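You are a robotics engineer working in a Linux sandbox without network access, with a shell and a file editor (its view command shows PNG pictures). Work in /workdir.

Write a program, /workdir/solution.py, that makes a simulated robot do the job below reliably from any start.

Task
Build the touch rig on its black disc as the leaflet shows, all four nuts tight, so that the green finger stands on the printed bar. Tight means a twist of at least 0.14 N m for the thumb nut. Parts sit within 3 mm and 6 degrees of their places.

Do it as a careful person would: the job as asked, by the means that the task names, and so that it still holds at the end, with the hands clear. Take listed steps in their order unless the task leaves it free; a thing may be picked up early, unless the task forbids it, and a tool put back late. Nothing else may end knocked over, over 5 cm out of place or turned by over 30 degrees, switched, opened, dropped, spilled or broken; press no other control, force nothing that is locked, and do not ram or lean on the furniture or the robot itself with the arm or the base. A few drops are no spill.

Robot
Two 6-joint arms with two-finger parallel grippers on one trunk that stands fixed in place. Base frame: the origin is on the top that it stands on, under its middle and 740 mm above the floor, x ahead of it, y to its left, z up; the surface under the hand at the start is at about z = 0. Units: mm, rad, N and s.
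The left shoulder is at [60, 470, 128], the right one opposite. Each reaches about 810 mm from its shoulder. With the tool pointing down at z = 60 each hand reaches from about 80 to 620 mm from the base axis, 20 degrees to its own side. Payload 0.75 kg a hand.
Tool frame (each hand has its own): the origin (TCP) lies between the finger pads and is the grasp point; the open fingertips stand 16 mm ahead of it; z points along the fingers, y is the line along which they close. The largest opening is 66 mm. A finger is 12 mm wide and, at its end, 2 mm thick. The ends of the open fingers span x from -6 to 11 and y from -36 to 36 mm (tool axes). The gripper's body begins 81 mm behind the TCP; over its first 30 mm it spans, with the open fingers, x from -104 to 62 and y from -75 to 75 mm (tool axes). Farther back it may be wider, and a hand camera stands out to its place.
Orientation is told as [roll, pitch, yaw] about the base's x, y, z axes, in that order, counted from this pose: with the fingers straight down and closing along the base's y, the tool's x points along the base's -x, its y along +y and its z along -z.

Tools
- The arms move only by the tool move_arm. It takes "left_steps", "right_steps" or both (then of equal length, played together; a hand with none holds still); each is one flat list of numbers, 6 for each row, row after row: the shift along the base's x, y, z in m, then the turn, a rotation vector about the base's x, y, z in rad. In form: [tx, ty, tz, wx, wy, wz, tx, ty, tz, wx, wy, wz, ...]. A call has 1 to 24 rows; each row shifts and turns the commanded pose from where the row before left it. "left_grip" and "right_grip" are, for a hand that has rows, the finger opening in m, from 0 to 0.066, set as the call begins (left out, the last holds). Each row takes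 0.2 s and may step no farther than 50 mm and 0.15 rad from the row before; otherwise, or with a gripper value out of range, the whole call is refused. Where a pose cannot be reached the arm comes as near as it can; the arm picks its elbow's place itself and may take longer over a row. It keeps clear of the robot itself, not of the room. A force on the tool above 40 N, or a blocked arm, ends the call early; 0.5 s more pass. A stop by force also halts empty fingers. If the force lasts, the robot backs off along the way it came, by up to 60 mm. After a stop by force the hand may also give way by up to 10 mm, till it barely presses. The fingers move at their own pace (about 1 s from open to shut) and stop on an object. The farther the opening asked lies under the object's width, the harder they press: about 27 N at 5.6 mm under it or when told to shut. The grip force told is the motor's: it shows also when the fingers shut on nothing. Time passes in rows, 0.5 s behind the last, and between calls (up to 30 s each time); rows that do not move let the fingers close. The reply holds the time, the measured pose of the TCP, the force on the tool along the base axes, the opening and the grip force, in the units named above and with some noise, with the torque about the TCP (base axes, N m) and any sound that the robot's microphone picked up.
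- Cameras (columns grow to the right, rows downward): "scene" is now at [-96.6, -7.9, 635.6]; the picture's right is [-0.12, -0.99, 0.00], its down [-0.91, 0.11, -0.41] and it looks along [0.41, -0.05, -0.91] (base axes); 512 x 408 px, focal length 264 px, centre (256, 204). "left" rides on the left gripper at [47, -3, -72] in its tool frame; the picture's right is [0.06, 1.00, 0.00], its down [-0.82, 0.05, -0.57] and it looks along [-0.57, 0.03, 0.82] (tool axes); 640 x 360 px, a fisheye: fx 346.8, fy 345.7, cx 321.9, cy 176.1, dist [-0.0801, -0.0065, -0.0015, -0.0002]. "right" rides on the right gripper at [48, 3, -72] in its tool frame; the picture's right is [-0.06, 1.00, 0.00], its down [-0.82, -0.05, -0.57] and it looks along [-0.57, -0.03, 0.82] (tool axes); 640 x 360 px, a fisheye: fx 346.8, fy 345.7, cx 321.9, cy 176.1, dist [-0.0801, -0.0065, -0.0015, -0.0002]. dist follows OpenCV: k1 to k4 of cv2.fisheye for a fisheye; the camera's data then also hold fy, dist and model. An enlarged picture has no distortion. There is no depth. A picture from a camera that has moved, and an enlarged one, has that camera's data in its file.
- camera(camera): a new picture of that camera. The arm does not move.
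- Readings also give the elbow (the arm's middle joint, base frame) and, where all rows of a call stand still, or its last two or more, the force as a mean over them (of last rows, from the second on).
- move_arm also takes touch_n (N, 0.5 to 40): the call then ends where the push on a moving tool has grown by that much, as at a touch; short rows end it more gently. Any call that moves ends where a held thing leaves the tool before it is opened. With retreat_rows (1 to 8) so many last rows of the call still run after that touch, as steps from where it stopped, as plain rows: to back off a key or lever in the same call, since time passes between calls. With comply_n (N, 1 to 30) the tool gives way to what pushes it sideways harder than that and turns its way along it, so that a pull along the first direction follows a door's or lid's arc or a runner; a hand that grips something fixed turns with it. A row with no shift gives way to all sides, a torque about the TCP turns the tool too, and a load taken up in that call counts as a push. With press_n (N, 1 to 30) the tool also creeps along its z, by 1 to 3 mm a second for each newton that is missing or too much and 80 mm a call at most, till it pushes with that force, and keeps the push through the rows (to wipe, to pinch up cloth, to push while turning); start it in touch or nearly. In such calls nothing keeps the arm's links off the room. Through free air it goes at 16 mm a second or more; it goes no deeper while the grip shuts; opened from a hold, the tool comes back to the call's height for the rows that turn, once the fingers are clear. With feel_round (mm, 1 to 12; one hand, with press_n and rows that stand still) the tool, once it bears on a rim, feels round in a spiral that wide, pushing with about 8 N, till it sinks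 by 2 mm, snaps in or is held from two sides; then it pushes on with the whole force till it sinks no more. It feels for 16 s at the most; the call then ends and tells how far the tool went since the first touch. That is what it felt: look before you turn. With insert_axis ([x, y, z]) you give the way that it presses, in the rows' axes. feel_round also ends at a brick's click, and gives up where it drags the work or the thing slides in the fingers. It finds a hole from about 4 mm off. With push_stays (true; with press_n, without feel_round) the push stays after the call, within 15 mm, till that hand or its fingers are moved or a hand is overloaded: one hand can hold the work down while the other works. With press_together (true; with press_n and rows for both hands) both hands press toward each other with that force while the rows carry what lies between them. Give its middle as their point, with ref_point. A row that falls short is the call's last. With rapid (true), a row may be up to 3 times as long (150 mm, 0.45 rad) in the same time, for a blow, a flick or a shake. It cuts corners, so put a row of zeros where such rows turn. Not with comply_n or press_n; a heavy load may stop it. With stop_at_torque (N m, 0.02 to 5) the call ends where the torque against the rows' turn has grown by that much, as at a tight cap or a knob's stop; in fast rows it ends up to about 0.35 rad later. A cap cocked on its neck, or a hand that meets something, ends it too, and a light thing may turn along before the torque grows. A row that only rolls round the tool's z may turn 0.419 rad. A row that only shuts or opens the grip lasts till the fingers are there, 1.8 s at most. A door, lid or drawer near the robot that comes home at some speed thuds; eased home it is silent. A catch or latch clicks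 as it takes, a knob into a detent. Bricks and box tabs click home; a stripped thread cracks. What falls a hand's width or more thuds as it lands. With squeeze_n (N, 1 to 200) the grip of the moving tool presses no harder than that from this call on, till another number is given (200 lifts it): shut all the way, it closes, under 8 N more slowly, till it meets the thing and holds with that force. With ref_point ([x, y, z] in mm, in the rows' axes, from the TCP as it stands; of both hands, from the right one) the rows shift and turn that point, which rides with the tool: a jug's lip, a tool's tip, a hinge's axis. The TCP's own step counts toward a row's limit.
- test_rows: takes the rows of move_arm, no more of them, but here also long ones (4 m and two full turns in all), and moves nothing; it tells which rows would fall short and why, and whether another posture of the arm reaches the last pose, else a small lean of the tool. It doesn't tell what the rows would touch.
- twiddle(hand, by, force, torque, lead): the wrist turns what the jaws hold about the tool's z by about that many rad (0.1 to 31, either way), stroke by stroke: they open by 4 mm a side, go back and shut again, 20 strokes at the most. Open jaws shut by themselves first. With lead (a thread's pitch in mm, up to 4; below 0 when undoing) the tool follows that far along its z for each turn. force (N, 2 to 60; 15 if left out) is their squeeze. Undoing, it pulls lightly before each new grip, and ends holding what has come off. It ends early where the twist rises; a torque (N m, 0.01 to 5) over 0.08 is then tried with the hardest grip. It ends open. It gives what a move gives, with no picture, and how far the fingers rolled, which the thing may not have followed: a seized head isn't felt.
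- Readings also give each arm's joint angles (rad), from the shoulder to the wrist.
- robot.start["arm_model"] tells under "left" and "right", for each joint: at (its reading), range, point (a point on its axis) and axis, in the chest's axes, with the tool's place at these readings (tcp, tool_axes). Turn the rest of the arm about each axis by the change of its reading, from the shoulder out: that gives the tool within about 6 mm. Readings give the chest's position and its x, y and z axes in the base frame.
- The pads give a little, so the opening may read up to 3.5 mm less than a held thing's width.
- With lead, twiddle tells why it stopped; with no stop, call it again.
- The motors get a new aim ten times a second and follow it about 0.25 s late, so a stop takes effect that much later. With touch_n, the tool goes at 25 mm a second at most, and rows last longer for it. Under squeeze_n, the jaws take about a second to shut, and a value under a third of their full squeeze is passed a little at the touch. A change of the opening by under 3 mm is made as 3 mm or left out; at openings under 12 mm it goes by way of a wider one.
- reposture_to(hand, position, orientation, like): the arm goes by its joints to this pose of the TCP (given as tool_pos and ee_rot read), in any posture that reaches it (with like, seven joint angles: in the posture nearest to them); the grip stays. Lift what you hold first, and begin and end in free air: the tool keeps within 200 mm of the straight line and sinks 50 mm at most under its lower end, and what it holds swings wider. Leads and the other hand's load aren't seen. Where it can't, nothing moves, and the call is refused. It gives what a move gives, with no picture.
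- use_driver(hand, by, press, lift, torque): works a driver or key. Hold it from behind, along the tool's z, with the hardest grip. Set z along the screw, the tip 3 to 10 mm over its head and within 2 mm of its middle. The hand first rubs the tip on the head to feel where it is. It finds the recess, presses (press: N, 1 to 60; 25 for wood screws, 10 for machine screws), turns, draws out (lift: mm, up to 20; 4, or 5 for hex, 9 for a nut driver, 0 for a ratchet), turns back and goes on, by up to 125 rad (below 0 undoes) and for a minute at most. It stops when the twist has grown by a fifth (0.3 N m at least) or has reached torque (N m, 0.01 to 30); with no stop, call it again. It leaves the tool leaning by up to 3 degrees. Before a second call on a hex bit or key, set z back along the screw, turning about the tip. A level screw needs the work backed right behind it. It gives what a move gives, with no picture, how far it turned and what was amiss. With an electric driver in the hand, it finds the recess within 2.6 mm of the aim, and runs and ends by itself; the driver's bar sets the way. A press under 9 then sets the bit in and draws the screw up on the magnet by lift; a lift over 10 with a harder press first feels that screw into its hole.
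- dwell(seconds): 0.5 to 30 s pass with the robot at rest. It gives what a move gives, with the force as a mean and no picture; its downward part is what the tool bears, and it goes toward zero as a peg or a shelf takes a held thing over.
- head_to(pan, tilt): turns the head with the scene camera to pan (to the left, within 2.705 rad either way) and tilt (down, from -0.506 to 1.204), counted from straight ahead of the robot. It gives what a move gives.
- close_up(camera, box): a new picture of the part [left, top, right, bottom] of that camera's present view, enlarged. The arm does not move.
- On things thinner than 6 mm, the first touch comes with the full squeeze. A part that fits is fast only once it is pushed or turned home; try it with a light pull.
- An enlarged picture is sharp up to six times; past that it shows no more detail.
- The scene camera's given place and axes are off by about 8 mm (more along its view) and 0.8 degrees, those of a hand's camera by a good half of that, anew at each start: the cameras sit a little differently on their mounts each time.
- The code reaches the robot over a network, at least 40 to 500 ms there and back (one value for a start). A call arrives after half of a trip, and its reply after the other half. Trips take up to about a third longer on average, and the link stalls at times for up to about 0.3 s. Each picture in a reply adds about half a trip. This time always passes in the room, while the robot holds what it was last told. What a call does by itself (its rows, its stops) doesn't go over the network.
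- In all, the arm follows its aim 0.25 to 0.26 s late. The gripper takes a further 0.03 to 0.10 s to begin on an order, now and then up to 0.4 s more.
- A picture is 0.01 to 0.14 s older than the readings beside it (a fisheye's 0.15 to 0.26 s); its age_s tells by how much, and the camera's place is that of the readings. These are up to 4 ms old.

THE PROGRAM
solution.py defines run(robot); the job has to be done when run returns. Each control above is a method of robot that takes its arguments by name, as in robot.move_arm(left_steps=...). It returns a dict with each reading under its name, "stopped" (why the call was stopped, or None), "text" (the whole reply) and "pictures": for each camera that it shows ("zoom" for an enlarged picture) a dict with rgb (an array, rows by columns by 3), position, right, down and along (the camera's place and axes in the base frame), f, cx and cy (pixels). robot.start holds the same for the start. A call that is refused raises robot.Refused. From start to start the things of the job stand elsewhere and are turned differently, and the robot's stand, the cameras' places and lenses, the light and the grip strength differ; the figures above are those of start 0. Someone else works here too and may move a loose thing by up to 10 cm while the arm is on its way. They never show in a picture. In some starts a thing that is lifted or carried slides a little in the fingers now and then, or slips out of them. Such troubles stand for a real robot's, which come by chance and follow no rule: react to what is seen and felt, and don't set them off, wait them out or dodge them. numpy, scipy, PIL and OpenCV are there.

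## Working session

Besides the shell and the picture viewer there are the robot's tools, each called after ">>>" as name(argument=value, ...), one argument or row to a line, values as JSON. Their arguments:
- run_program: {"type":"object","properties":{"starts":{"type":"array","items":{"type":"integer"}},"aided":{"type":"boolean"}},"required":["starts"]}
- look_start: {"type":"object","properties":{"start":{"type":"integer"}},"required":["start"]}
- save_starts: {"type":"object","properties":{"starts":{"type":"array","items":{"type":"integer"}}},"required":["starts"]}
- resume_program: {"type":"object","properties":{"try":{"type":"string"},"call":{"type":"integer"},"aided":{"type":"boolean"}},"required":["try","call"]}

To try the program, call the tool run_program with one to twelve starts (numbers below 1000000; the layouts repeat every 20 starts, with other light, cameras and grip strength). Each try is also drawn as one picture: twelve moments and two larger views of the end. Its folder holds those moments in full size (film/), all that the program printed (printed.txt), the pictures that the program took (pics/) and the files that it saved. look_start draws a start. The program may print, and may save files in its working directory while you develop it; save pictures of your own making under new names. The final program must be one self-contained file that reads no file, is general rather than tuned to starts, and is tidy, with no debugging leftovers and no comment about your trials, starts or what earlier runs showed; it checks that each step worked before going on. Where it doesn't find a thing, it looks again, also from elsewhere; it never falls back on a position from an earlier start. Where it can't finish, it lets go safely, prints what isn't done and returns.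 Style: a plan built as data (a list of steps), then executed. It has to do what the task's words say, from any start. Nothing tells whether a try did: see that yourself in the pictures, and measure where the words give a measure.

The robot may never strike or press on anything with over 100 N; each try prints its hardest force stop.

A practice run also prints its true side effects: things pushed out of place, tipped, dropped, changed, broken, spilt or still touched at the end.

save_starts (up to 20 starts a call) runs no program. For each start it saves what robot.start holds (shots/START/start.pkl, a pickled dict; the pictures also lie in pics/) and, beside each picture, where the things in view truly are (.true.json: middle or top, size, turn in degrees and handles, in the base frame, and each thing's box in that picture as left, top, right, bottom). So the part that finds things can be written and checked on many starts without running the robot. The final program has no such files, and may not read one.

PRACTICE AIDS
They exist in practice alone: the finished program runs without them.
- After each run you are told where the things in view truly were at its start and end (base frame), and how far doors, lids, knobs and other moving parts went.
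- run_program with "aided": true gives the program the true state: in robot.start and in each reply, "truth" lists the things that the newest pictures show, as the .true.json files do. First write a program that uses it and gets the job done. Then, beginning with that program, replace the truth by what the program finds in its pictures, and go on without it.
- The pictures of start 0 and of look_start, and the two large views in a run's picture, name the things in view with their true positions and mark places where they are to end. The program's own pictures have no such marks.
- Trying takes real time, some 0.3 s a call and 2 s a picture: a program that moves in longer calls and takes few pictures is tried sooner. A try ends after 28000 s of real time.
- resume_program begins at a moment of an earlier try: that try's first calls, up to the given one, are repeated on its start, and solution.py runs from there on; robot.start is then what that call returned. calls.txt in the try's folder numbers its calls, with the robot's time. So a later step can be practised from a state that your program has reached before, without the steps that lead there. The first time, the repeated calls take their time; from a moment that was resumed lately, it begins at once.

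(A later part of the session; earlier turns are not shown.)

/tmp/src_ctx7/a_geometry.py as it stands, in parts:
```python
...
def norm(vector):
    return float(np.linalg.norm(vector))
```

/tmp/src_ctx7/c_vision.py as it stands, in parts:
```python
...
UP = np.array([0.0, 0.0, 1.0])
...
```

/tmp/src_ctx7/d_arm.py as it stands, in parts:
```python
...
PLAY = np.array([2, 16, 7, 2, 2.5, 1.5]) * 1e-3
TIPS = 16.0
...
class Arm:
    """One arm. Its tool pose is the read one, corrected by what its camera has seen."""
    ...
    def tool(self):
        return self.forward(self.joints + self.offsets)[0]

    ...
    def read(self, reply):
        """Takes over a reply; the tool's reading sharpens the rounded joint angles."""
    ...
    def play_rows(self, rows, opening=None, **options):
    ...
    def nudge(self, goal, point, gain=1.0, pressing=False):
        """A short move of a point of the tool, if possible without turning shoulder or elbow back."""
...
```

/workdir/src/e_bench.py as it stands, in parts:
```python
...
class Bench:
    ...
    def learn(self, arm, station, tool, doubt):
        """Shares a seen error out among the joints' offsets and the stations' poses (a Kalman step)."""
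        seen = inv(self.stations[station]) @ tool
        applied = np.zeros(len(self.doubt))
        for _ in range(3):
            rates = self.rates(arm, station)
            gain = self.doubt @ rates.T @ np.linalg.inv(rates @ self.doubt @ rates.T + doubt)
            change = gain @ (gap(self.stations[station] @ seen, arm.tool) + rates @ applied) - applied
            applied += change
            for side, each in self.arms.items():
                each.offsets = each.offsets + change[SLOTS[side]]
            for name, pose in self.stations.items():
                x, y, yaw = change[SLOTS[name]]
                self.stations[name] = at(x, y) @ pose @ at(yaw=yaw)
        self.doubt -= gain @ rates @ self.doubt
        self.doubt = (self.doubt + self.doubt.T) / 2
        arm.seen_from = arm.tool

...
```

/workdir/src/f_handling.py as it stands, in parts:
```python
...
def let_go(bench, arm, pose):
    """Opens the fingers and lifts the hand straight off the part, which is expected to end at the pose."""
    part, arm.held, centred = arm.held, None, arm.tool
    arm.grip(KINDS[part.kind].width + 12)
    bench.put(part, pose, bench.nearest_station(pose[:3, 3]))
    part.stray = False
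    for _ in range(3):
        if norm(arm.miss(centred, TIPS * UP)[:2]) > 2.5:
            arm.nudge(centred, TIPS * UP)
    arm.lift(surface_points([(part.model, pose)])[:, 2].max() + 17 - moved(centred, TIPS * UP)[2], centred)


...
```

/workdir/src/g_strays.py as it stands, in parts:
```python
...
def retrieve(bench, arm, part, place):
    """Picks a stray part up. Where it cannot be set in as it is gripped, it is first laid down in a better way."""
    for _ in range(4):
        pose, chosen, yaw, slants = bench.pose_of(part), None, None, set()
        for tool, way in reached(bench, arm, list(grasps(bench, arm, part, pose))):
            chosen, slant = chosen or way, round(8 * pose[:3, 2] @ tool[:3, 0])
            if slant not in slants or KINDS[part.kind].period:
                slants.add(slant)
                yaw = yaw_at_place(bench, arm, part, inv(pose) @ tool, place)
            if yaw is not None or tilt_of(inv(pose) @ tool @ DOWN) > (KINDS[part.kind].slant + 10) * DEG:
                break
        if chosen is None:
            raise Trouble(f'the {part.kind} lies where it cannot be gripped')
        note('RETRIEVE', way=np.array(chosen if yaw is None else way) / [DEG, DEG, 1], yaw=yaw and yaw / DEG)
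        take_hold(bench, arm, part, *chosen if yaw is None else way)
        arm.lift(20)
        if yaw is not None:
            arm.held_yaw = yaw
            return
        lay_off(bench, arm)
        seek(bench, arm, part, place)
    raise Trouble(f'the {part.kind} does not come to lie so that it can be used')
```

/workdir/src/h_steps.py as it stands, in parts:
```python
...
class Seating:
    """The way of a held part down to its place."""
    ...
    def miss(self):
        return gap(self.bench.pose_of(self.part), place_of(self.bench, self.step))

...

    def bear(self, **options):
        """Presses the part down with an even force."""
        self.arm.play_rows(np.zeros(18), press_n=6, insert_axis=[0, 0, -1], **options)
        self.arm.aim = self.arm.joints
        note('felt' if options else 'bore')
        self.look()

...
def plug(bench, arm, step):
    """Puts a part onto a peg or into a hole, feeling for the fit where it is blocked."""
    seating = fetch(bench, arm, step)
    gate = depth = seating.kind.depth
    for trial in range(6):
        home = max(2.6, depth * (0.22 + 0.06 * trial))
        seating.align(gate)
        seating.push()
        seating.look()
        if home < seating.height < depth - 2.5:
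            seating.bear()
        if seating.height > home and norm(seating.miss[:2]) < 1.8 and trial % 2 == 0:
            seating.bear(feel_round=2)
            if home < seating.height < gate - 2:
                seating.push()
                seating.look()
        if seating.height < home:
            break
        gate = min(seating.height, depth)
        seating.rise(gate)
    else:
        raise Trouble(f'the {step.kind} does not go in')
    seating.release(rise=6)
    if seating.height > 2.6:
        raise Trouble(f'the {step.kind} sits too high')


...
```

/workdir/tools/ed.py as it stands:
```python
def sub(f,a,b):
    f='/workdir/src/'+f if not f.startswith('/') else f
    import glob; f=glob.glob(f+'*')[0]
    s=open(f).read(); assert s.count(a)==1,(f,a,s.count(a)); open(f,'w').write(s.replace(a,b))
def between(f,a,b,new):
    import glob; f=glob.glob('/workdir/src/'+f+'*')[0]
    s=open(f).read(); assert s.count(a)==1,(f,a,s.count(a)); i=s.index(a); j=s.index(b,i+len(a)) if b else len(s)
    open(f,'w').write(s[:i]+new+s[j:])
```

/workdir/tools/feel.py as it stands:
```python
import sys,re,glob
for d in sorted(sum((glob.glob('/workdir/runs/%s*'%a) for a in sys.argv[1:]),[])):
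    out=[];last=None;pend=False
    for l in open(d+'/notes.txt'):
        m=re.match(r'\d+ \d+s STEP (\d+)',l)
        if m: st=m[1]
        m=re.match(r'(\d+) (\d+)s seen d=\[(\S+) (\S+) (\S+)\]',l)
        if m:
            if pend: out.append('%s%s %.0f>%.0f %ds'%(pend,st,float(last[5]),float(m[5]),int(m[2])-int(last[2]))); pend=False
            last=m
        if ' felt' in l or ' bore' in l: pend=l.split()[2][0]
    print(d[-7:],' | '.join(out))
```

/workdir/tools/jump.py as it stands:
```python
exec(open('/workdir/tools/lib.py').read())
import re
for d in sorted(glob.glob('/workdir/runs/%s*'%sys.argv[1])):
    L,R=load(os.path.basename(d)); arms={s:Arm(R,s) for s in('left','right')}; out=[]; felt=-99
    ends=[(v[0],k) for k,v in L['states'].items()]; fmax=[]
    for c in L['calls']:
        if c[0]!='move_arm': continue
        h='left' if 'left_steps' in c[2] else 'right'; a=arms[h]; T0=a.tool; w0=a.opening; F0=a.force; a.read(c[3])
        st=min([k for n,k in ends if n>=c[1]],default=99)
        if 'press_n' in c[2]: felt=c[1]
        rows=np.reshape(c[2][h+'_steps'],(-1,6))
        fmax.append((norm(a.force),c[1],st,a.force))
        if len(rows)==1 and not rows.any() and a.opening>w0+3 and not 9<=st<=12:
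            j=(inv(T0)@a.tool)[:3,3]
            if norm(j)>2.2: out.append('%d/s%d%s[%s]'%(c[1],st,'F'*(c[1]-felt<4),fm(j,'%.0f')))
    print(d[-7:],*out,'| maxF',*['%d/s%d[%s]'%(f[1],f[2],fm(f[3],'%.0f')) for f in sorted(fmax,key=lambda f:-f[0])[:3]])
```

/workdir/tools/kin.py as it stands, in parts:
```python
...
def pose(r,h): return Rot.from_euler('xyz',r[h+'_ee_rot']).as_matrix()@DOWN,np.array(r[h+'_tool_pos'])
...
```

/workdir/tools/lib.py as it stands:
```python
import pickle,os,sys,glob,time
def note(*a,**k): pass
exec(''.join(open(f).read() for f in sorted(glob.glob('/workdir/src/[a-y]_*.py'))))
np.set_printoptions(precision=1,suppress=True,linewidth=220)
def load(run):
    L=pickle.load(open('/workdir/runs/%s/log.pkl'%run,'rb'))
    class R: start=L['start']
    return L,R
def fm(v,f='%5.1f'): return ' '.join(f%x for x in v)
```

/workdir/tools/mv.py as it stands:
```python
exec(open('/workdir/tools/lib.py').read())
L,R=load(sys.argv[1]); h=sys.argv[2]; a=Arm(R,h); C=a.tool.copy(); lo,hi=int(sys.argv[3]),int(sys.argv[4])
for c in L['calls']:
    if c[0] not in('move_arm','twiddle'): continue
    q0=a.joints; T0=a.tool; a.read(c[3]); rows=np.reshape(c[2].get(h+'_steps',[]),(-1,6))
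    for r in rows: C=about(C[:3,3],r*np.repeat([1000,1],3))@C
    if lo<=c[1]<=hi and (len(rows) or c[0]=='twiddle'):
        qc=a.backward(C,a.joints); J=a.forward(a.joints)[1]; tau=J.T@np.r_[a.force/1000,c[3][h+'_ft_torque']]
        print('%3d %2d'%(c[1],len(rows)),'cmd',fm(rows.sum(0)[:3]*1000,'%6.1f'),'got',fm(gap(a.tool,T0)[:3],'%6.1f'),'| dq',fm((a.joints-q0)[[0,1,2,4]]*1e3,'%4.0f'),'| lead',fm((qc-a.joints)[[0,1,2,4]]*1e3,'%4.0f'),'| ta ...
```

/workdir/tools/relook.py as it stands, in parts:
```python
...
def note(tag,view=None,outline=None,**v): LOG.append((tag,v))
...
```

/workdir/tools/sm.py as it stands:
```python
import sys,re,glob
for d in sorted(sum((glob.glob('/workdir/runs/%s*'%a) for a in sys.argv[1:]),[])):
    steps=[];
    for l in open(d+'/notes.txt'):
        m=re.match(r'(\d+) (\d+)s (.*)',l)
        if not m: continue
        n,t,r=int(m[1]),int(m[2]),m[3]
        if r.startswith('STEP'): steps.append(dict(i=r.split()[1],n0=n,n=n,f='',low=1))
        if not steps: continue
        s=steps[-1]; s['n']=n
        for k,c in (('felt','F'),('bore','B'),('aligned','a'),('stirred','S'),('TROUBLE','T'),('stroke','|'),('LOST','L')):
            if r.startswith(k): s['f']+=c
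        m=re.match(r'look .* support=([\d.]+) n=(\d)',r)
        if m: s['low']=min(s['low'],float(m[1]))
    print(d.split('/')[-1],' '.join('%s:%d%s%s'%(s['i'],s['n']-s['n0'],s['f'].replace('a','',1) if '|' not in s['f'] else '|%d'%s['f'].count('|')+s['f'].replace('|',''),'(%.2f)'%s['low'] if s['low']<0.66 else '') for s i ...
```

```bash
cd /workdir && cat tools/e_bear.py; python3 tools/feel.py 035; python3 tools/jump.py 035 | tail -20; python3 tools/sm.py 035
```

```text
def experiment(bench):
    push = Seating.push
    Seating.push = lambda self, down_to=0.0: push(self, max(down_to, self.kind.depth * 0.45 if self.height > self.kind.depth - 2 else 0))
tart101 b0 17>9 2s | f0 9>-1 19s | b1 16>12 2s | f1 12>-0 11s | b2 15>7 1s | b3 16>12 2s | f3 12>-1 20s | b4 11>4 2s | b5 5>-1 2s | f6 10>-1 20s | f7 11>-1 6s | b8 6>-1 2s | f13 9>-2 18s
tart105 b0 16>10 2s | f0 10>-1 19s | b1 14>9 2s | f1 9>-0 19s | b2 14>7 2s | b3 16>13 2s | f3 13>-1 19s | b4 10>6 2s | f4 6>-0 18s | b5 5>-0 1s | b6 4>-1 2s | b7 5>-0 2s | b8 5>-1 2s | b13 5>0 2s
start28 b0 16>8 3s | f0 8>0 19s | b1 26>18 3s | f1 18>-1 5s | b2 16>12 3s | f2 12>-1 6s | b3 15>6 3s | b4 11>3 3s | b5 6>3 3s | f5 3>-0 9s | b6 7>3 3s | f6 3>-0 14s | b7 5>-0 3s | b8 6>-0 3s | b13 5>1 3s
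start51 b0 14>8 2s | f0 8>-2 20s | b1 29>26 3s | b2 16>10 2s | f2 10>-0 4s | b3 16>13 2s | f3 13>-1 13s | b4 11>6 2s | f4 6>-0 19s | b5 7>-0 2s | b6 4>-1 2s | b7 5>-1 2s | f8 10>-1 4s | b13 4>-1 2s
tart101 43/s0F[-0 -5 -0] 198/s5F[1 0 2] 230/s6F[3 0 6] 297/s8F[1 -1 2] 341/s13F[1 -2 3] | maxF 64/s1[6 -25 0] 66/s1[6 -24 0] 216/s6[6 -24 -0]
tart105 50/s0F[0 6 -0] 85/s1F[1 -4 -0] 120/s2F[0 1 2] 172/s3F[-1 -2 -0] 213/s4F[1 2 5] 238/s5F[1 -0 2] 302/s7F[0 1 5] 332/s8F[-0 0 4] | maxF 259/s6[6 -23 -0] 257/s6[7 -22 -0] 260/s6[5 -22 -1]
start28 42/s0F[-1 -4 0] 165/s3F[-0 1 2] 193/s4F[1 0 4] | maxF 243/s6[7 -25 -0] 241/s6[5 -25 1] 8/s0[8 -23 7]
start51 46/s0F[1 6 0] 230/s4F[4 4 3] 282/s5F[1 0 2] 307/s6F[-0 -0 2] 400/s13F[0 -0 4] | maxF 236/s4[6 -14 -22] 285/s5[6 -24 2] 79/s1[4 -24 1]
035_start101 0:42BF 1:37BF 2:30B 3:33BF 4:28B 5:25B 6:32F 7:39aF 8:27B 13:44aaaF
035_start105 0:50aaBF 1:35BF 2:31B 3:53aBF 4:40aBF 5:25B 6:28B 7:36aB 8:30B 13:34aB
035_start28 0:42BF 1:31BF 2:55aaBF 3:33B 4:28B 5:30BF 6:44aBF 7:42aaB 8:27B 13:30aB
035_start51 0:46aBF 1:53aBa 2:35BF 3:54aBF 4:60aBFTL(0.65) 5:31B 6:24B 7:33aB 8:33aF 13:27B
```

```bash
cd /workdir; grep -n "" runs/035_start51/notes.txt | awk -F: '{ $1=""; print }' | awk '$1>=222 && $1<=262' | cut -c1-220 | head -60; python3 tools/mv.py 035_start51 left 226 240
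```

```text
 222 348s push d=[-0.06 -0.97 16.2] r=[-1.09 -0.15 -0.05] F=[-1.20 2.60 5.3]
 223 349s push d=[0.56 -0.87 13.8] r=[-1.14 -0.26 -0.05] F=[-0.60 1.00 3.7]
 224 350s push d=[0.42 -0.38 11.3] r=[-0.86 -0.17 -0.10] F=[-0.60 2.40 1.80]
 225 350s look disc support=0.86 n=1 rings=6 d=[0.09 0.12 -0.00] r=[-0.00 0.04 0.01]
 225 350s match lower plate support=1.00 d=[0.00 0.00 0.01] r=[0.03 -0.10 -0.04]
 225 350s seen d=[0.50 -0.26 11.3] r=[-0.96 -0.11 -0.04] F=[-0.60 2.40 1.80]
 226 352s bore
 227 352s look disc support=0.88 n=1 rings=5 d=[-0.16 0.24 -0.75] r=[0.09 0.01 0.00]
 227 352s match lower plate support=1.00 d=[-0.02 -0.01 -0.03] r=[0.08 -0.15 0.01]
 227 352s seen d=[0.71 -0.50 5.6] r=[-1.34 -0.09 0.03] F=[-1.30 4.3 2.60]
 228 371s felt
 229 371s look disc support=0.90 n=1 rings=5 d=[0.22 -0.11 0.85] r=[-0.04 -0.08 0.02]
 229 371s match lower plate support=0.99 d=[0.41 0.00 -0.92] r=[-0.09 1.44 0.04]
 229 371s match lower plate support=1.00 d=[0.45 -0.01 -1.05] r=[-0.18 1.46 0.11]
 229 371s seen d=[0.08 -0.41 -0.21] r=[-0.29 0.10 1.18] F=[0.50 -16.9 13.5]
 237 384s TROUBLE stopped in row 4 (left hand)  the force on the tool passed its limit at 40 N (the readings are from after the stop); the commanded pose is now the measured one
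 238 384s LOST lower plate
 243 395s look disc support=0.72 n=1 rings=13 d=[0.98 -0.71 -1.48] r=[-0.11 -0.22 -1.08]
 245 400s look tray A support=0.84 n=1 rings=0 d=[-2.88 -1.59 1.97] r=[-0.19 -0.02 1.01]
 248 406s look disc support=0.65 n=1 rings=10 d=[2.59 2.52 -0.03] r=[0.04 -0.30 -0.40]
 248 406s match stray best=[(5.9, 0.99, [167.0, -19.0, 24.0], 2), (5.9, 0.99, [167.0, -19.0, 24.0], 2)]
 251 425s look disc support=0.67 n=1 rings=10 d=[1.08 -0.80 0.02] r=[0.22 0.22 -0.09]
 251 425s match stray best=[(4.5, 0.86, [166.0, -19.0, 24.0], 4), (4.5, 0.88, [166.0, -19.0, 24.0], 2)]
 255 440s look disc support=0.66 n=1 rings=13 d=[-1.28 0.07 -0.43] r=[-0.17 -0.31 0.03]
 255 440s match stray best=[(3.4, 0.79, [167.0, -19.0, 25.0], 0), (3.4, 0.79, [167.0, -19.0, 25.0], 0)]
 255 440s agree merits=[3.7 3.4] supports=[0.81 0.79] d=[-0.06 0.03 -0.16] r=[0.07 0.80 -0.06] tilt=4.04
 255 440s agree merits=[1.14 0.91] supports=[0.59 0.59] d=[-1.78 1.37 5.4] r=[10.4 10.4 1.35] tilt=27.19
 255 440s agree merits=[3.7 3.4] supports=[0.81 0.79] d=[-0.06 0.04 -0.16] r=[0.06 0.81 -0.06] tilt=0.16
 255 440s agree merits=[3.7 3.4] supports=[0.81 0.79] d=[-0.17 0.07 0.19] r=[0.23 0.89 -0.03] tilt=10.38
 255 440s agree merits=[3.7 3.4] supports=[0.81 0.79] d=[-0.05 0.04 -0.12] r=[0.10 0.73 -0.08] tilt=8.54
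 255 440s agree merits=[3.7 3.4] supports=[0.81 0.79] d=[-0.06 0.03 -0.15] r=[0.08 0.78 -0.05] tilt=5.81
 255 440s FOUND at=[166.6 -19.0 24.5] tilt=0.00 stray=True true=([165.0, -17.0, 25.0], 0)
 255 440s STEP 5 thumb nut cpu=59.10
 259 453s look tray A support=0.89 n=1 rings=0 d=[-0.13 0.58 0.65] r=[-0.39 0.57 0.37]
 259 453s match thumb nut support=1.00 d=[-0.02 -0.20 0.00] r=[-0.00 0.00 0.00]
226  3 cmd    0.0    0.0    0.0 got    0.3   -0.4   -5.0 | dq   -0    4   10  -20 | lead   17  -44 -117  157 | tau   0.2  -0.8   0.8   1.0
228  3 cmd    0.0    0.0    0.0 got   -0.8   -0.1   -7.8 | dq   -2    7   16  -27 | lead   19  -51 -133  184 | tau   2.1  -7.8  -8.5  -2.9
230  1 cmd    0.0    0.0    0.0 got    4.2    3.4   -2.5 | dq   -6   -1   11   -4 | lead   25  -50 -143  189 | tau   0.7  -2.5  -2.2  -0.4
231  3 cmd   -1.1   -1.8    1.6 got    0.7    0.1   -1.4 | dq   -3    1    3   -6 | lead   30  -50 -154  196 | tau   0.4  -0.0   1.6   1.2
232  3 cmd   -1.1   -2.5    3.9 got    0.3    0.3    0.2 | dq   -1    0   -1    2 | lead   32  -47 -170  204 | tau  -0.0   2.0   5.2   3.0
233  3 cmd   -0.6   -1.8    1.5 got   -0.1   -0.6    1.1 | dq    0    0   -5    4 | lead   33  -46 -173  200 | tau  -0.3   1.2   3.7   2.5
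234  6 cmd    0.0   -2.8   39.6 got    0.3    1.1   13.1 | dq    1    0  -47   77 | lead   34  -69 -219  219 | tau  -0.3   9.3   6.6   0.7
235  4 cmd   -1.5   -2.3   14.5 got    0.3   -0.4    2.4 | dq   -2   -1   -7    8 | lead   36  -84 -233  220 | tau  -0.4   9.4   3.2  -1.7
236  4 cmd   -2.3    0.5    8.6 got   -0.3   -0.4    0.8 | dq   -1   -1   -1   -0 | lead   40 -104 -224  213 | tau  -1.3   9.5   1.6  -3.1
237  4 cmd   -1.5   -1.5   12.0 got   -2.2   -2.4    5.1 | dq    4  -10   -0   -5 | lead   40 -108 -239  224 | tau   0.5  -1.4  -2.1  -0.8
238  1 cmd    0.0    0.0    0.0 got    0.3    0.2   -0.2 | dq   -0   -1    2   -2 | lead   40 -108 -241  225 | tau   0.1  -1.3  -1.5  -0.5
239  8 cmd    0.7   -1.2   64.9 got    1.2   -0.3   45.3 | dq   -1  -25 -113  159 | lead   41  -50 -400  284 | tau   0.6   3.5   2.6   0.3
240  3 cmd   -1.3    3.0    5.6 got    0.0    0.1    8.3 | dq    0  -20    6   -4 | lead   42  -53 -386  279 | tau   0.4  -0.6  -5.7  -4.3
```

```bash
cd /workdir && cat tools/mv.py tools/jump.py tools/tr.py; cat src/z_dev.py
```

```text
exec(open('/workdir/tools/lib.py').read())
L,R=load(sys.argv[1]); h=sys.argv[2]; a=Arm(R,h); C=a.tool.copy(); lo,hi=int(sys.argv[3]),int(sys.argv[4])
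for c in L['calls']:
    if c[0] not in('move_arm','twiddle'): continue
    q0=a.joints; T0=a.tool; a.read(c[3]); rows=np.reshape(c[2].get(h+'_steps',[]),(-1,6))
    for r in rows: C=about(C[:3,3],r*np.repeat([1000,1],3))@C
    if lo<=c[1]<=hi and (len(rows) or c[0]=='twiddle'):
        qc=a.backward(C,a.joints); J=a.forward(a.joints)[1]; tau=J.T@np.r_[a.force/1000,c[3][h+'_ft_torque']]
        print('%3d %2d'%(c[1],len(rows)),'cmd',fm(rows.sum(0)[:3]*1000,'%6.1f'),'got',fm(gap(a.tool,T0)[:3],'%6.1f'),'| dq',fm((a.joints-q0)[[0,1,2,4]]*1e3,'%4.0f'),'| lead',fm((qc-a.joints)[[0,1,2,4]]*1e3,'%4.0f'),'| tau',fm(tau[[0,1,2,4]]))
exec(open('/workdir/tools/lib.py').read())
import re
for d in sorted(glob.glob('/workdir/runs/%s*'%sys.argv[1])):
    L,R=load(os.path.basename(d)); arms={s:Arm(R,s) for s in('left','right')}; out=[]; felt=-99
    ends=[(v[0],k) for k,v in L['states'].items()]; fmax=[]
    for c in L['calls']:
        if c[0]!='move_arm': continue
        h='left' if 'left_steps' in c[2] else 'right'; a=arms[h]; T0=a.tool; w0=a.opening; F0=a.force; a.read(c[3])
        st=min([k for n,k in ends if n>=c[1]],default=99)
        if 'press_n' in c[2]: felt=c[1]
        rows=np.reshape(c[2][h+'_steps'],(-1,6))
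        fmax.append((norm(a.force),c[1],st,a.force))
        if len(rows)==1 and not rows.any() and a.opening>w0+3 and not 9<=st<=12:
            j=(inv(T0)@a.tool)[:3,3]
            if norm(j)>2.2: out.append('%d/s%d%s[%s]'%(c[1],st,'F'*(c[1]-felt<4),fm(j,'%.0f')))
    print(d[-7:],*out,'| maxF',*['%d/s%d[%s]'%(f[1],f[2],fm(f[3],'%.0f')) for f in sorted(fmax,key=lambda f:-f[0])[:3]])
exec(open('/workdir/tools/lib.py').read())
L,R=load(sys.argv[1]); lo,hi=int(sys.argv[2]),int(sys.argv[3]); names=sys.argv[4:]; last=None
for c in L['calls']:
    if c[0]!='view' and lo<=c[1]<=hi and c[3].get('truth'):
        s=' | '.join('%s %s yaw %d tilt %d z %s'%(t['name'][-5:],fm(t['centre'],'%d'),t['yaw'],t['tilt'],fm(t['foot_top_z'],'%d')) for t in c[3]['truth'] if any(n in t['name'] for n in names) and not ('pin' in t['name'] and t['centre'][2]==22))
        if s!=last: print(c[1],c[0][:5],s)
        last=s


# ================================================================ development only
import base64, os, pickle, time, traceback, zlib
np.set_printoptions(precision=2, suppress=True, linewidth=200)
DEV = dict(n=0, t=0, truth=None, pic=None, log=open('notes.txt', 'w'), calls=[])


def note(tag, view=None, outline=None, **values):
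    def show(v):
        if isinstance(v, np.ndarray):
            return '[' + ' '.join('%.2f' % x if abs(x) < 3 else '%.1f' % x for x in v.ravel()) + ']'
        return '%.2f' % v if isinstance(v, (float, np.floating)) else str(v)
    print('%d %.0fs %s' % (DEV['n'], DEV['t'], tag), *('%s=%s' % (k, show(v)) for k, v in values.items()), file=DEV['log'], flush=True)
    if view is not None:
        if not hasattr(view, 'drawn'):
            view.drawn = np.clip(255 * (view.rgb / 255.) ** .7, 0, 255).astype(np.uint8)[..., ::-1].copy()
            view.drawn[cv2.morphologyEx(view.blocked, cv2.MORPH_GRADIENT, np.ones((2, 2), np.uint8)) > 0] = (160, 80, 0)
        for u in view.project(outline[0]):
            cv2.circle(view.drawn, tuple(np.clip(u * 16, -1e5, 1e5).astype(int).tolist()), 12, (0, 0, 255) if tag.startswith('match') else (0, 255, 0), -1, cv2.LINE_AA, 4)
        cv2.imwrite('o%04d.jpg' % DEV['n'], view.drawn, [1, 88])
        DEV['calls'].append(('view', DEV['n'], tag, view.pose.copy()))


def truth_of(kind, near):
    ts = [t for t in DEV['truth'] or [] if t['name'] == kind]
    t = min(ts, key=lambda t: norm(np.array(t['centre']) - near), default=None)
    return t and (t['centre'], t['tilt'])


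def extra(reply):
    return {k: v for k, v in reply.items() if not k.startswith(('left_', 'right_', 'chest', 'head')) and k not in ('text', 'pictures', 'truth', 'time_s') and v is not None}


class Spy:
    def __init__(self, robot):
        self.inner, self.start, self.Refused = robot, robot.start, robot.Refused

    def __getattr__(self, name):
        def call(**k):
            r = getattr(self.inner, name)(**k)
            DEV['n'] += 1
            DEV['t'] = r.get('time_s', DEV['t'])
            DEV['truth'] = r.get('truth') or DEV['truth']
            DEV['calls'].append((name, DEV['n'], k, {a: b for a, b in r.items() if a not in ('pictures', 'text')},
                                 dump_state() if name in ('close_up', 'camera') else None))
            return r
        return call


def dump_state():
    b = DEV['bench']
    return pickle.dumps(dict(
        bench={k: v for k, v in vars(b).items() if k not in ('robot', 'arms', 'parts')},
        parts=[{k: v for k, v in vars(p).items() if k != 'model'} for p in b.parts],
        arms={s: {k: (b.parts.index(v) if k == 'held' and v else v) for k, v in vars(a).items() if k != 'robot'} for s, a in b.arms.items()}))


def load_state(b, blob):
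    s = pickle.loads(blob)
    vars(b).update(s['bench'])
    for p, d in zip(b.parts, s['parts']):
        vars(p).update(d)
    for side, d in s['arms'].items():
        vars(b.arms[side]).update(d)
        if 'held' in d:
            b.arms[side].held = None if d['held'] is None else b.parts[d['held']]


def run(robot):
    robot = Spy(robot)
    if STATE:
        blank = dict(rgb=np.zeros((9, 9, 3), np.uint8), f=1, cx=1, cy=1, right=[1, 0, 0], down=[0, 1, 0], along=[0, 0, 1], position=[0, 0, 0])
        robot.start = dict(robot.start, pictures=dict(left=blank, right=blank, scene=blank))
    bench = DEV['bench'] = Bench(robot)
    states = {}
    try:
        if STATE:
            load_state(bench, zlib.decompress(base64.b64decode(STATE)))
            DEV['n'] = CALL
        else:
            get_ready(bench)
        experiment(bench)
        for i, step in enumerate(PLAN):
            if i in STEPS:
                note('STEP %d %s' % (i, step.kind), cpu=time.process_time())
                do_step(bench, step)
                states[i] = (DEV['n'], dump_state())
    except Exception as e:
        note('FAILED ' + traceback.format_exc())
        print('FAILED', DEV['n'], repr(e))
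    try:
        for arm in bench.arms.values():
            travel(bench, arm, PARKED[arm.side])
        robot.close_up(camera='scene', box=[110, 110, 410, 310])
    except Exception as e:
        print('park', repr(e))
    print('done', list(states), 'calls', DEV['n'], 'cpu %.0f' % time.process_time())
    pickle.dump(dict(states=states, calls=DEV['calls'], start={k: v for k, v in robot.start.items()}), open('log.pkl', 'wb'))
```

```bash
cd /workdir && cat > /tmp/q.py <<'E'
exec(open('/workdir/tools/lib.py').read())
L,R=load(sys.argv[1]); h=sys.argv[2]; a=Arm(R,h); lo,hi=int(sys.argv[3]),int(sys.argv[4])
for c in L['calls']:
    if c[0]!='move_arm': continue
    T0=a.tool; a.read(c[3]); rows=np.reshape(c[2].get(h+'_steps',[]),(-1,6))
    if lo<=c[1]<=hi and len(rows):
        ex={k:v for k,v in c[3].items() if not k.startswith(('left_','right_','chest','head')) and k not in('truth','time_s') and v is not None}
        print(c[1],len(rows),'cmd',fm(rows.sum(0)[:3]*1000,'%5.1f'),'pos',fm(a.tool[:3,3],'%6.1f'),'w',a.opening,'F',fm(a.force,'%5.1f'),{k:v for k,v in c[2].items() if 'steps' not in k},str(ex)[:260])
E
cp /tmp/q.py tools/q.py; python3 tools/q.py 035_start51 left 220 240; python3 tools/tr.py 035_start51 200 256 "lower plate" disc; ls runs/035_start51/o02[2-5]*
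```

```text
220 3 cmd  -0.1   0.3  -6.1 pos  164.7  -20.9   54.0 w 57.7 F   3.5 -18.6  -1.5 {} {"left joints allow a turn about the tool's z of": [2.793, -3.316]}
221 3 cmd   0.1  -0.2 -18.1 pos  165.0  -22.5   51.4 w 57.7 F  -1.5   4.8   3.1 {} {"left joints allow a turn about the tool's z of": [2.793, -3.316]}
222 3 cmd   0.2  -0.9  -1.3 pos  164.8  -22.7   50.1 w 57.7 F  -1.2   2.6   5.3 {} {"left joints allow a turn about the tool's z of": [2.793, -3.316]}
223 1 cmd   0.0   0.0  -3.0 pos  165.4  -22.6   47.7 w 57.7 F  -0.6   1.0   3.7 {} {"left joints allow a turn about the tool's z of": [2.793, -3.316]}
224 2 cmd  -0.4  -0.2   1.3 pos  165.3  -22.2   45.2 w 57.7 F  -0.6   2.4   1.8 {} {"left joints allow a turn about the tool's z of": [2.793, -3.316]}
226 3 cmd   0.0   0.0   0.0 pos  165.5  -22.6   40.2 w 57.7 F  -1.3   4.3   2.6 {'press_n': 6, 'insert_axis': [0, 0, -1]} {"left joints allow a turn about the tool's z of": [2.793, -3.316]}
228 3 cmd   0.0   0.0   0.0 pos  164.7  -22.7   32.5 w 57.7 F   0.5 -16.9  13.5 {'press_n': 6, 'insert_axis': [0, 0, -1], 'feel_round': 2} {"left joints allow a turn about the tool's z of": [2.793, -3.142], 'the left tool went since the first touch': [-0.6, 0.1, -1.3]}
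230 1 cmd   0.0   0.0   0.0 pos  169.0  -19.3   30.0 w 65.9 F  -0.7  -4.1   4.9 {'squeeze_n': 200, 'left_grip': 0.066} {"left joints allow a turn about the tool's z of": [2.793, -3.142]}
231 3 cmd  -1.1  -1.8   1.6 pos  169.7  -19.2   28.6 w 65.9 F  -2.2   6.0   1.1 {} {"left joints allow a turn about the tool's z of": [2.793, -3.142]}
232 3 cmd  -1.1  -2.5   3.9 pos  170.0  -19.0   28.8 w 65.9 F  -3.6  16.1  -1.4 {} {"left joints allow a turn about the tool's z of": [2.793, -3.316]}
233 3 cmd  -0.6  -1.8   1.5 pos  169.9  -19.6   29.9 w 65.9 F  -2.0  11.6   0.2 {} {"left joints allow a turn about the tool's z of": [2.793, -3.316]}
234 6 cmd   0.0  -2.8  39.6 pos  170.2  -18.5   43.0 w 65.9 F  -0.8   6.1 -18.7 {} {"left joints allow a turn about the tool's z of": [2.793, -3.316]}
235 4 cmd  -1.5  -2.3  14.5 pos  170.5  -19.0   45.4 w 65.5 F   2.8  -8.2 -20.2 {} {"left joints allow a turn about the tool's z of": [2.793, -3.316]}
236 4 cmd  -2.3   0.5   8.6 pos  170.2  -19.4   46.3 w 65.5 F   5.9 -13.6 -21.7 {} {"left joints allow a turn about the tool's z of": [2.793, -3.316]}
237 4 cmd  -1.5  -1.5  12.0 pos  168.0  -21.8   51.3 w 65.9 F   0.1  -5.9   2.7 {} {'stopped': 'stopped in row 4 (left hand): the force on the tool passed its limit at 40 N (the readings are from after the stop); the commanded pose is now the measured one', "left joints allow a turn about the tool's z of": [2.793, -3.316], 'stops so far': '1
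238 1 cmd   0.0   0.0   0.0 pos  168.3  -21.6   51.1 w 65.9 F   0.5  -3.3   2.4 {'squeeze_n': 200, 'left_grip': 0.066} {"left joints allow a turn about the tool's z of": [2.793, -3.316], 'stops so far': '1, the hardest at 40 N'}
239 8 cmd   0.7  -1.2  64.9 pos  169.4  -21.9   96.4 w 65.9 F  -1.7   2.6  -7.4 {} {"left joints allow a turn about the tool's z of": [2.793, -3.316], 'stops so far': '1, the hardest at 40 N'}
240 3 cmd  -1.3   3.0   5.6 pos  169.5  -21.8  104.7 w 65.9 F   4.4 -22.7   0.7 {} {"left joints allow a turn about the tool's z of": [2.793, -3.316], 'stops so far': '1, the hardest at 40 N'}
200 move_  disc 167 -16 23 yaw -89 tilt 0 z 0 46 | plate 146 247 18 yaw -86 tilt 0 z 15 21
204 move_  disc 167 -16 23 yaw -89 tilt 0 z 0 46 | plate 147 247 18 yaw -86 tilt 0 z 15 21
206 move_  disc 167 -16 23 yaw -89 tilt 0 z 0 46 | plate 147 244 33 yaw -86 tilt 0 z 30 37
207 move_  disc 167 -16 23 yaw -89 tilt 0 z 0 46 | plate 170 -14 66 yaw -89 tilt 1 z 62 70
208 close  disc 167 -16 23 yaw -89 tilt 0 z 0 46 | plate 170 -14 65 yaw -89 tilt 1 z 61 69
209 move_  disc 167 -16 23 yaw -89 tilt 0 z 0 46 | plate 167 -15 60 yaw -89 tilt 0 z 57 63
210 close  disc 167 -16 23 yaw -89 tilt 0 z 0 46 | plate 167 -15 60 yaw -89 tilt 0 z 56 63
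211 move_  disc 167 -16 23 yaw -89 tilt 0 z 0 46 | plate 166 -15 52 yaw -89 tilt 0 z 49 55
212 move_  disc 167 -16 23 yaw -89 tilt 0 z 0 46 | plate 167 -15 51 yaw -89 tilt 0 z 48 55
213 move_  disc 167 -16 23 yaw -89 tilt 0 z 0 46 | plate 167 -15 50 yaw -89 tilt 0 z 47 53
214 move_  disc 167 -16 23 yaw -89 tilt 0 z 0 46 | plate 166 -16 57 yaw -89 tilt 0 z 54 61
215 move_  disc 167 -16 23 yaw -89 tilt 0 z 0 46 | plate 167 -16 59 yaw -89 tilt 0 z 55 62
216 move_  disc 167 -16 23 yaw -89 tilt 0 z 0 46 | plate 167 -16 55 yaw -89 tilt 0 z 52 58
218 move_  disc 167 -16 23 yaw -89 tilt 0 z 0 46 | plate 167 -16 52 yaw -89 tilt 0 z 49 56
219 move_  disc 167 -16 23 yaw -89 tilt 0 z 0 46 | plate 167 -16 51 yaw -89 tilt 0 z 48 55
220 move_  disc 167 -16 23 yaw -89 tilt 0 z 0 46 | plate 166 -15 46 yaw -89 tilt 1 z 42 49
221 move_  disc 167 -16 23 yaw -89 tilt 0 z 0 46 | plate 167 -16 43 yaw -89 tilt 1 z 39 48
222 move_  disc 167 -16 23 yaw -89 tilt 0 z 0 46 | plate 167 -16 42 yaw -89 tilt 1 z 37 46
223 move_  disc 167 -16 23 yaw -89 tilt 0 z 0 46 | plate 167 -16 39 yaw -89 tilt 1 z 35 44
224 move_  disc 167 -16 23 yaw -89 tilt 0 z 0 46 | plate 167 -16 37 yaw -89 tilt 1 z 33 41
226 move_  disc 167 -16 23 yaw -89 tilt 0 z 0 46 | plate 167 -16 32 yaw -89 tilt 1 z 27 36
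227 close  disc 167 -16 23 yaw -89 tilt 0 z 0 46 | plate 167 -16 31 yaw -89 tilt 1 z 26 35
228 move_  disc 167 -16 23 yaw -89 tilt 0 z 0 46 | plate 167 -16 25 yaw -88 tilt 0 z 22 29
230 move_  disc 167 -16 23 yaw -89 tilt 0 z 0 46 | plate 167 -16 25 yaw -89 tilt 0 z 22 28
231 move_  disc 167 -16 23 yaw -89 tilt 0 z 0 46 | plate 168 -16 25 yaw -89 tilt 0 z 22 28
233 move_  disc 167 -16 23 yaw -89 tilt 0 z 0 46 | plate 167 -16 26 yaw -89 tilt 1 z 22 29
234 move_  disc 167 -15 26 yaw -90 tilt 2 z -1 52 | plate 167 -15 33 yaw -90 tilt 13 z 23 42
235 move_  disc 167 -15 27 yaw -89 tilt 4 z -2 56 | plate 168 -16 35 yaw -89 tilt 15 z 24 45
236 move_  disc 167 -16 27 yaw -89 tilt 4 z -2 57 | plate 167 -16 36 yaw -89 tilt 15 z 25 46
237 move_  disc 164 -17 23 yaw -88 tilt 0 z 0 46 | plate 165 -17 25 yaw -88 tilt 0 z 22 28
runs/035_start51/o0225.jpg
runs/035_start51/o0227.jpg
runs/035_start51/o0229.jpg
runs/035_start51/o0243.jpg
runs/035_start51/o0245.jpg
runs/035_start51/o0248.jpg
runs/035_start51/o0251.jpg
runs/035_start51/o0255.jpg
runs/035_start51/o0259.jpg
```

```bash
cd /workdir && python3 tools/feel.py 032 | cut -c1-200; cat > /tmp/e.py <<'E'
exec(open('/workdir/tools/ed.py').read())
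sub('f_','''    """Opens the fingers and lifts the hand straight off the part, which is expected to end at the pose."""
    part, arm.held, centred = arm.held, None, arm.tool
''','''    """Opens the fingers, centres them if the arm springs aside, and lifts them off the part, expected at the pose."""
    part, arm.held, centred, joints = arm.held, None, arm.tool, arm.joints
''')
sub('f_','''    for _ in range(3):
        if norm(arm.miss(centred, TIPS * UP)[:2]) > 2.5:
            arm.nudge(centred, TIPS * UP)
''','''    for _ in range(4):
        if abs(arm.miss(centred, TIPS * UP) @ centred[:3, 1]) > 2.2:
            arm.aim = arm.joints + np.clip(arm.joints - joints, -PLAY, PLAY)
            arm.nudge(centred, TIPS * UP, 0.8)
            note('recentred', miss=arm.miss(centred, TIPS * UP) @ centred[:3, :3])
''')
sub('h_','''    def bear(self, **options):
        """Presses the part down with an even force."""
        self.arm.play_rows(np.zeros(18), press_n=6, insert_axis=[0, 0, -1], **options)
''','''    def bear(self, rows, **options):
        """Presses the part down with an even force."""
        self.arm.play_rows(np.zeros((rows, 6)), press_n=6, insert_axis=[0, 0, -1], **options)
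''')
sub('h_','seating.bear()','seating.bear(min(2 + int(seating.height / 2), 12))')
sub('h_','seating.bear(feel_round=2)','seating.bear(3, feel_round=2)')
E
python3 /tmp/e.py; cat > tools/e_bear.py <<'E'
def experiment(bench):
    push, bear = Seating.push, Seating.bear
    Seating.push = lambda self, down_to=0.0: push(self, max(down_to, self.kind.depth * 0.45 if self.height > self.kind.depth - 2 else 0))
    def b(self, rows, **o):
        if o or (self.step.kind == 'spacer' and self.step.number > 0):
            bear(self, rows, **o)
    Seating.bear = b
E
python3 tools/build.py dev "range(5)" - - tools/e_bear.py
```

```text
start24 f6 11>-0 19s | f22 7>-0 4s
start26 f13 10>0 7s
start28 f1 24>-1 7s | f3 12>-1 20s | f4 16>-0 21s | f5 6>-0 19s | f6 16>-2 5s
start30 f0 30>-1 8s | f1 22>-1 8s | f6 8>-0 3s | f20 24>-1 19s
start51 f2 13>-0 7s | f4 10>-0 19s | f6 7>-0 19s | f13 8>-1 4s | f14 4>-1 18s
start52 f6 3>-1 7s
start53 f0 26>-0 10s | f13 9>-2 6s
start54 f0 12>-0 19s | f1 27>-1 7s | f3 13>-1 10s | f5 4>-1 18s
start55 f0 30>-1 10s | f1 10>-1 20s | f4 24>-0 9s
start57 f5 6>-1 19s
start58 f0 23>-0 5s | f1 29>-0 10s | f5 3>-0 18s | f13 9>-1 7s
start59 f1 12>-1 7s | f4 22>-0 21s | f13 9>-0 8s | f20 25>1 7s
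```

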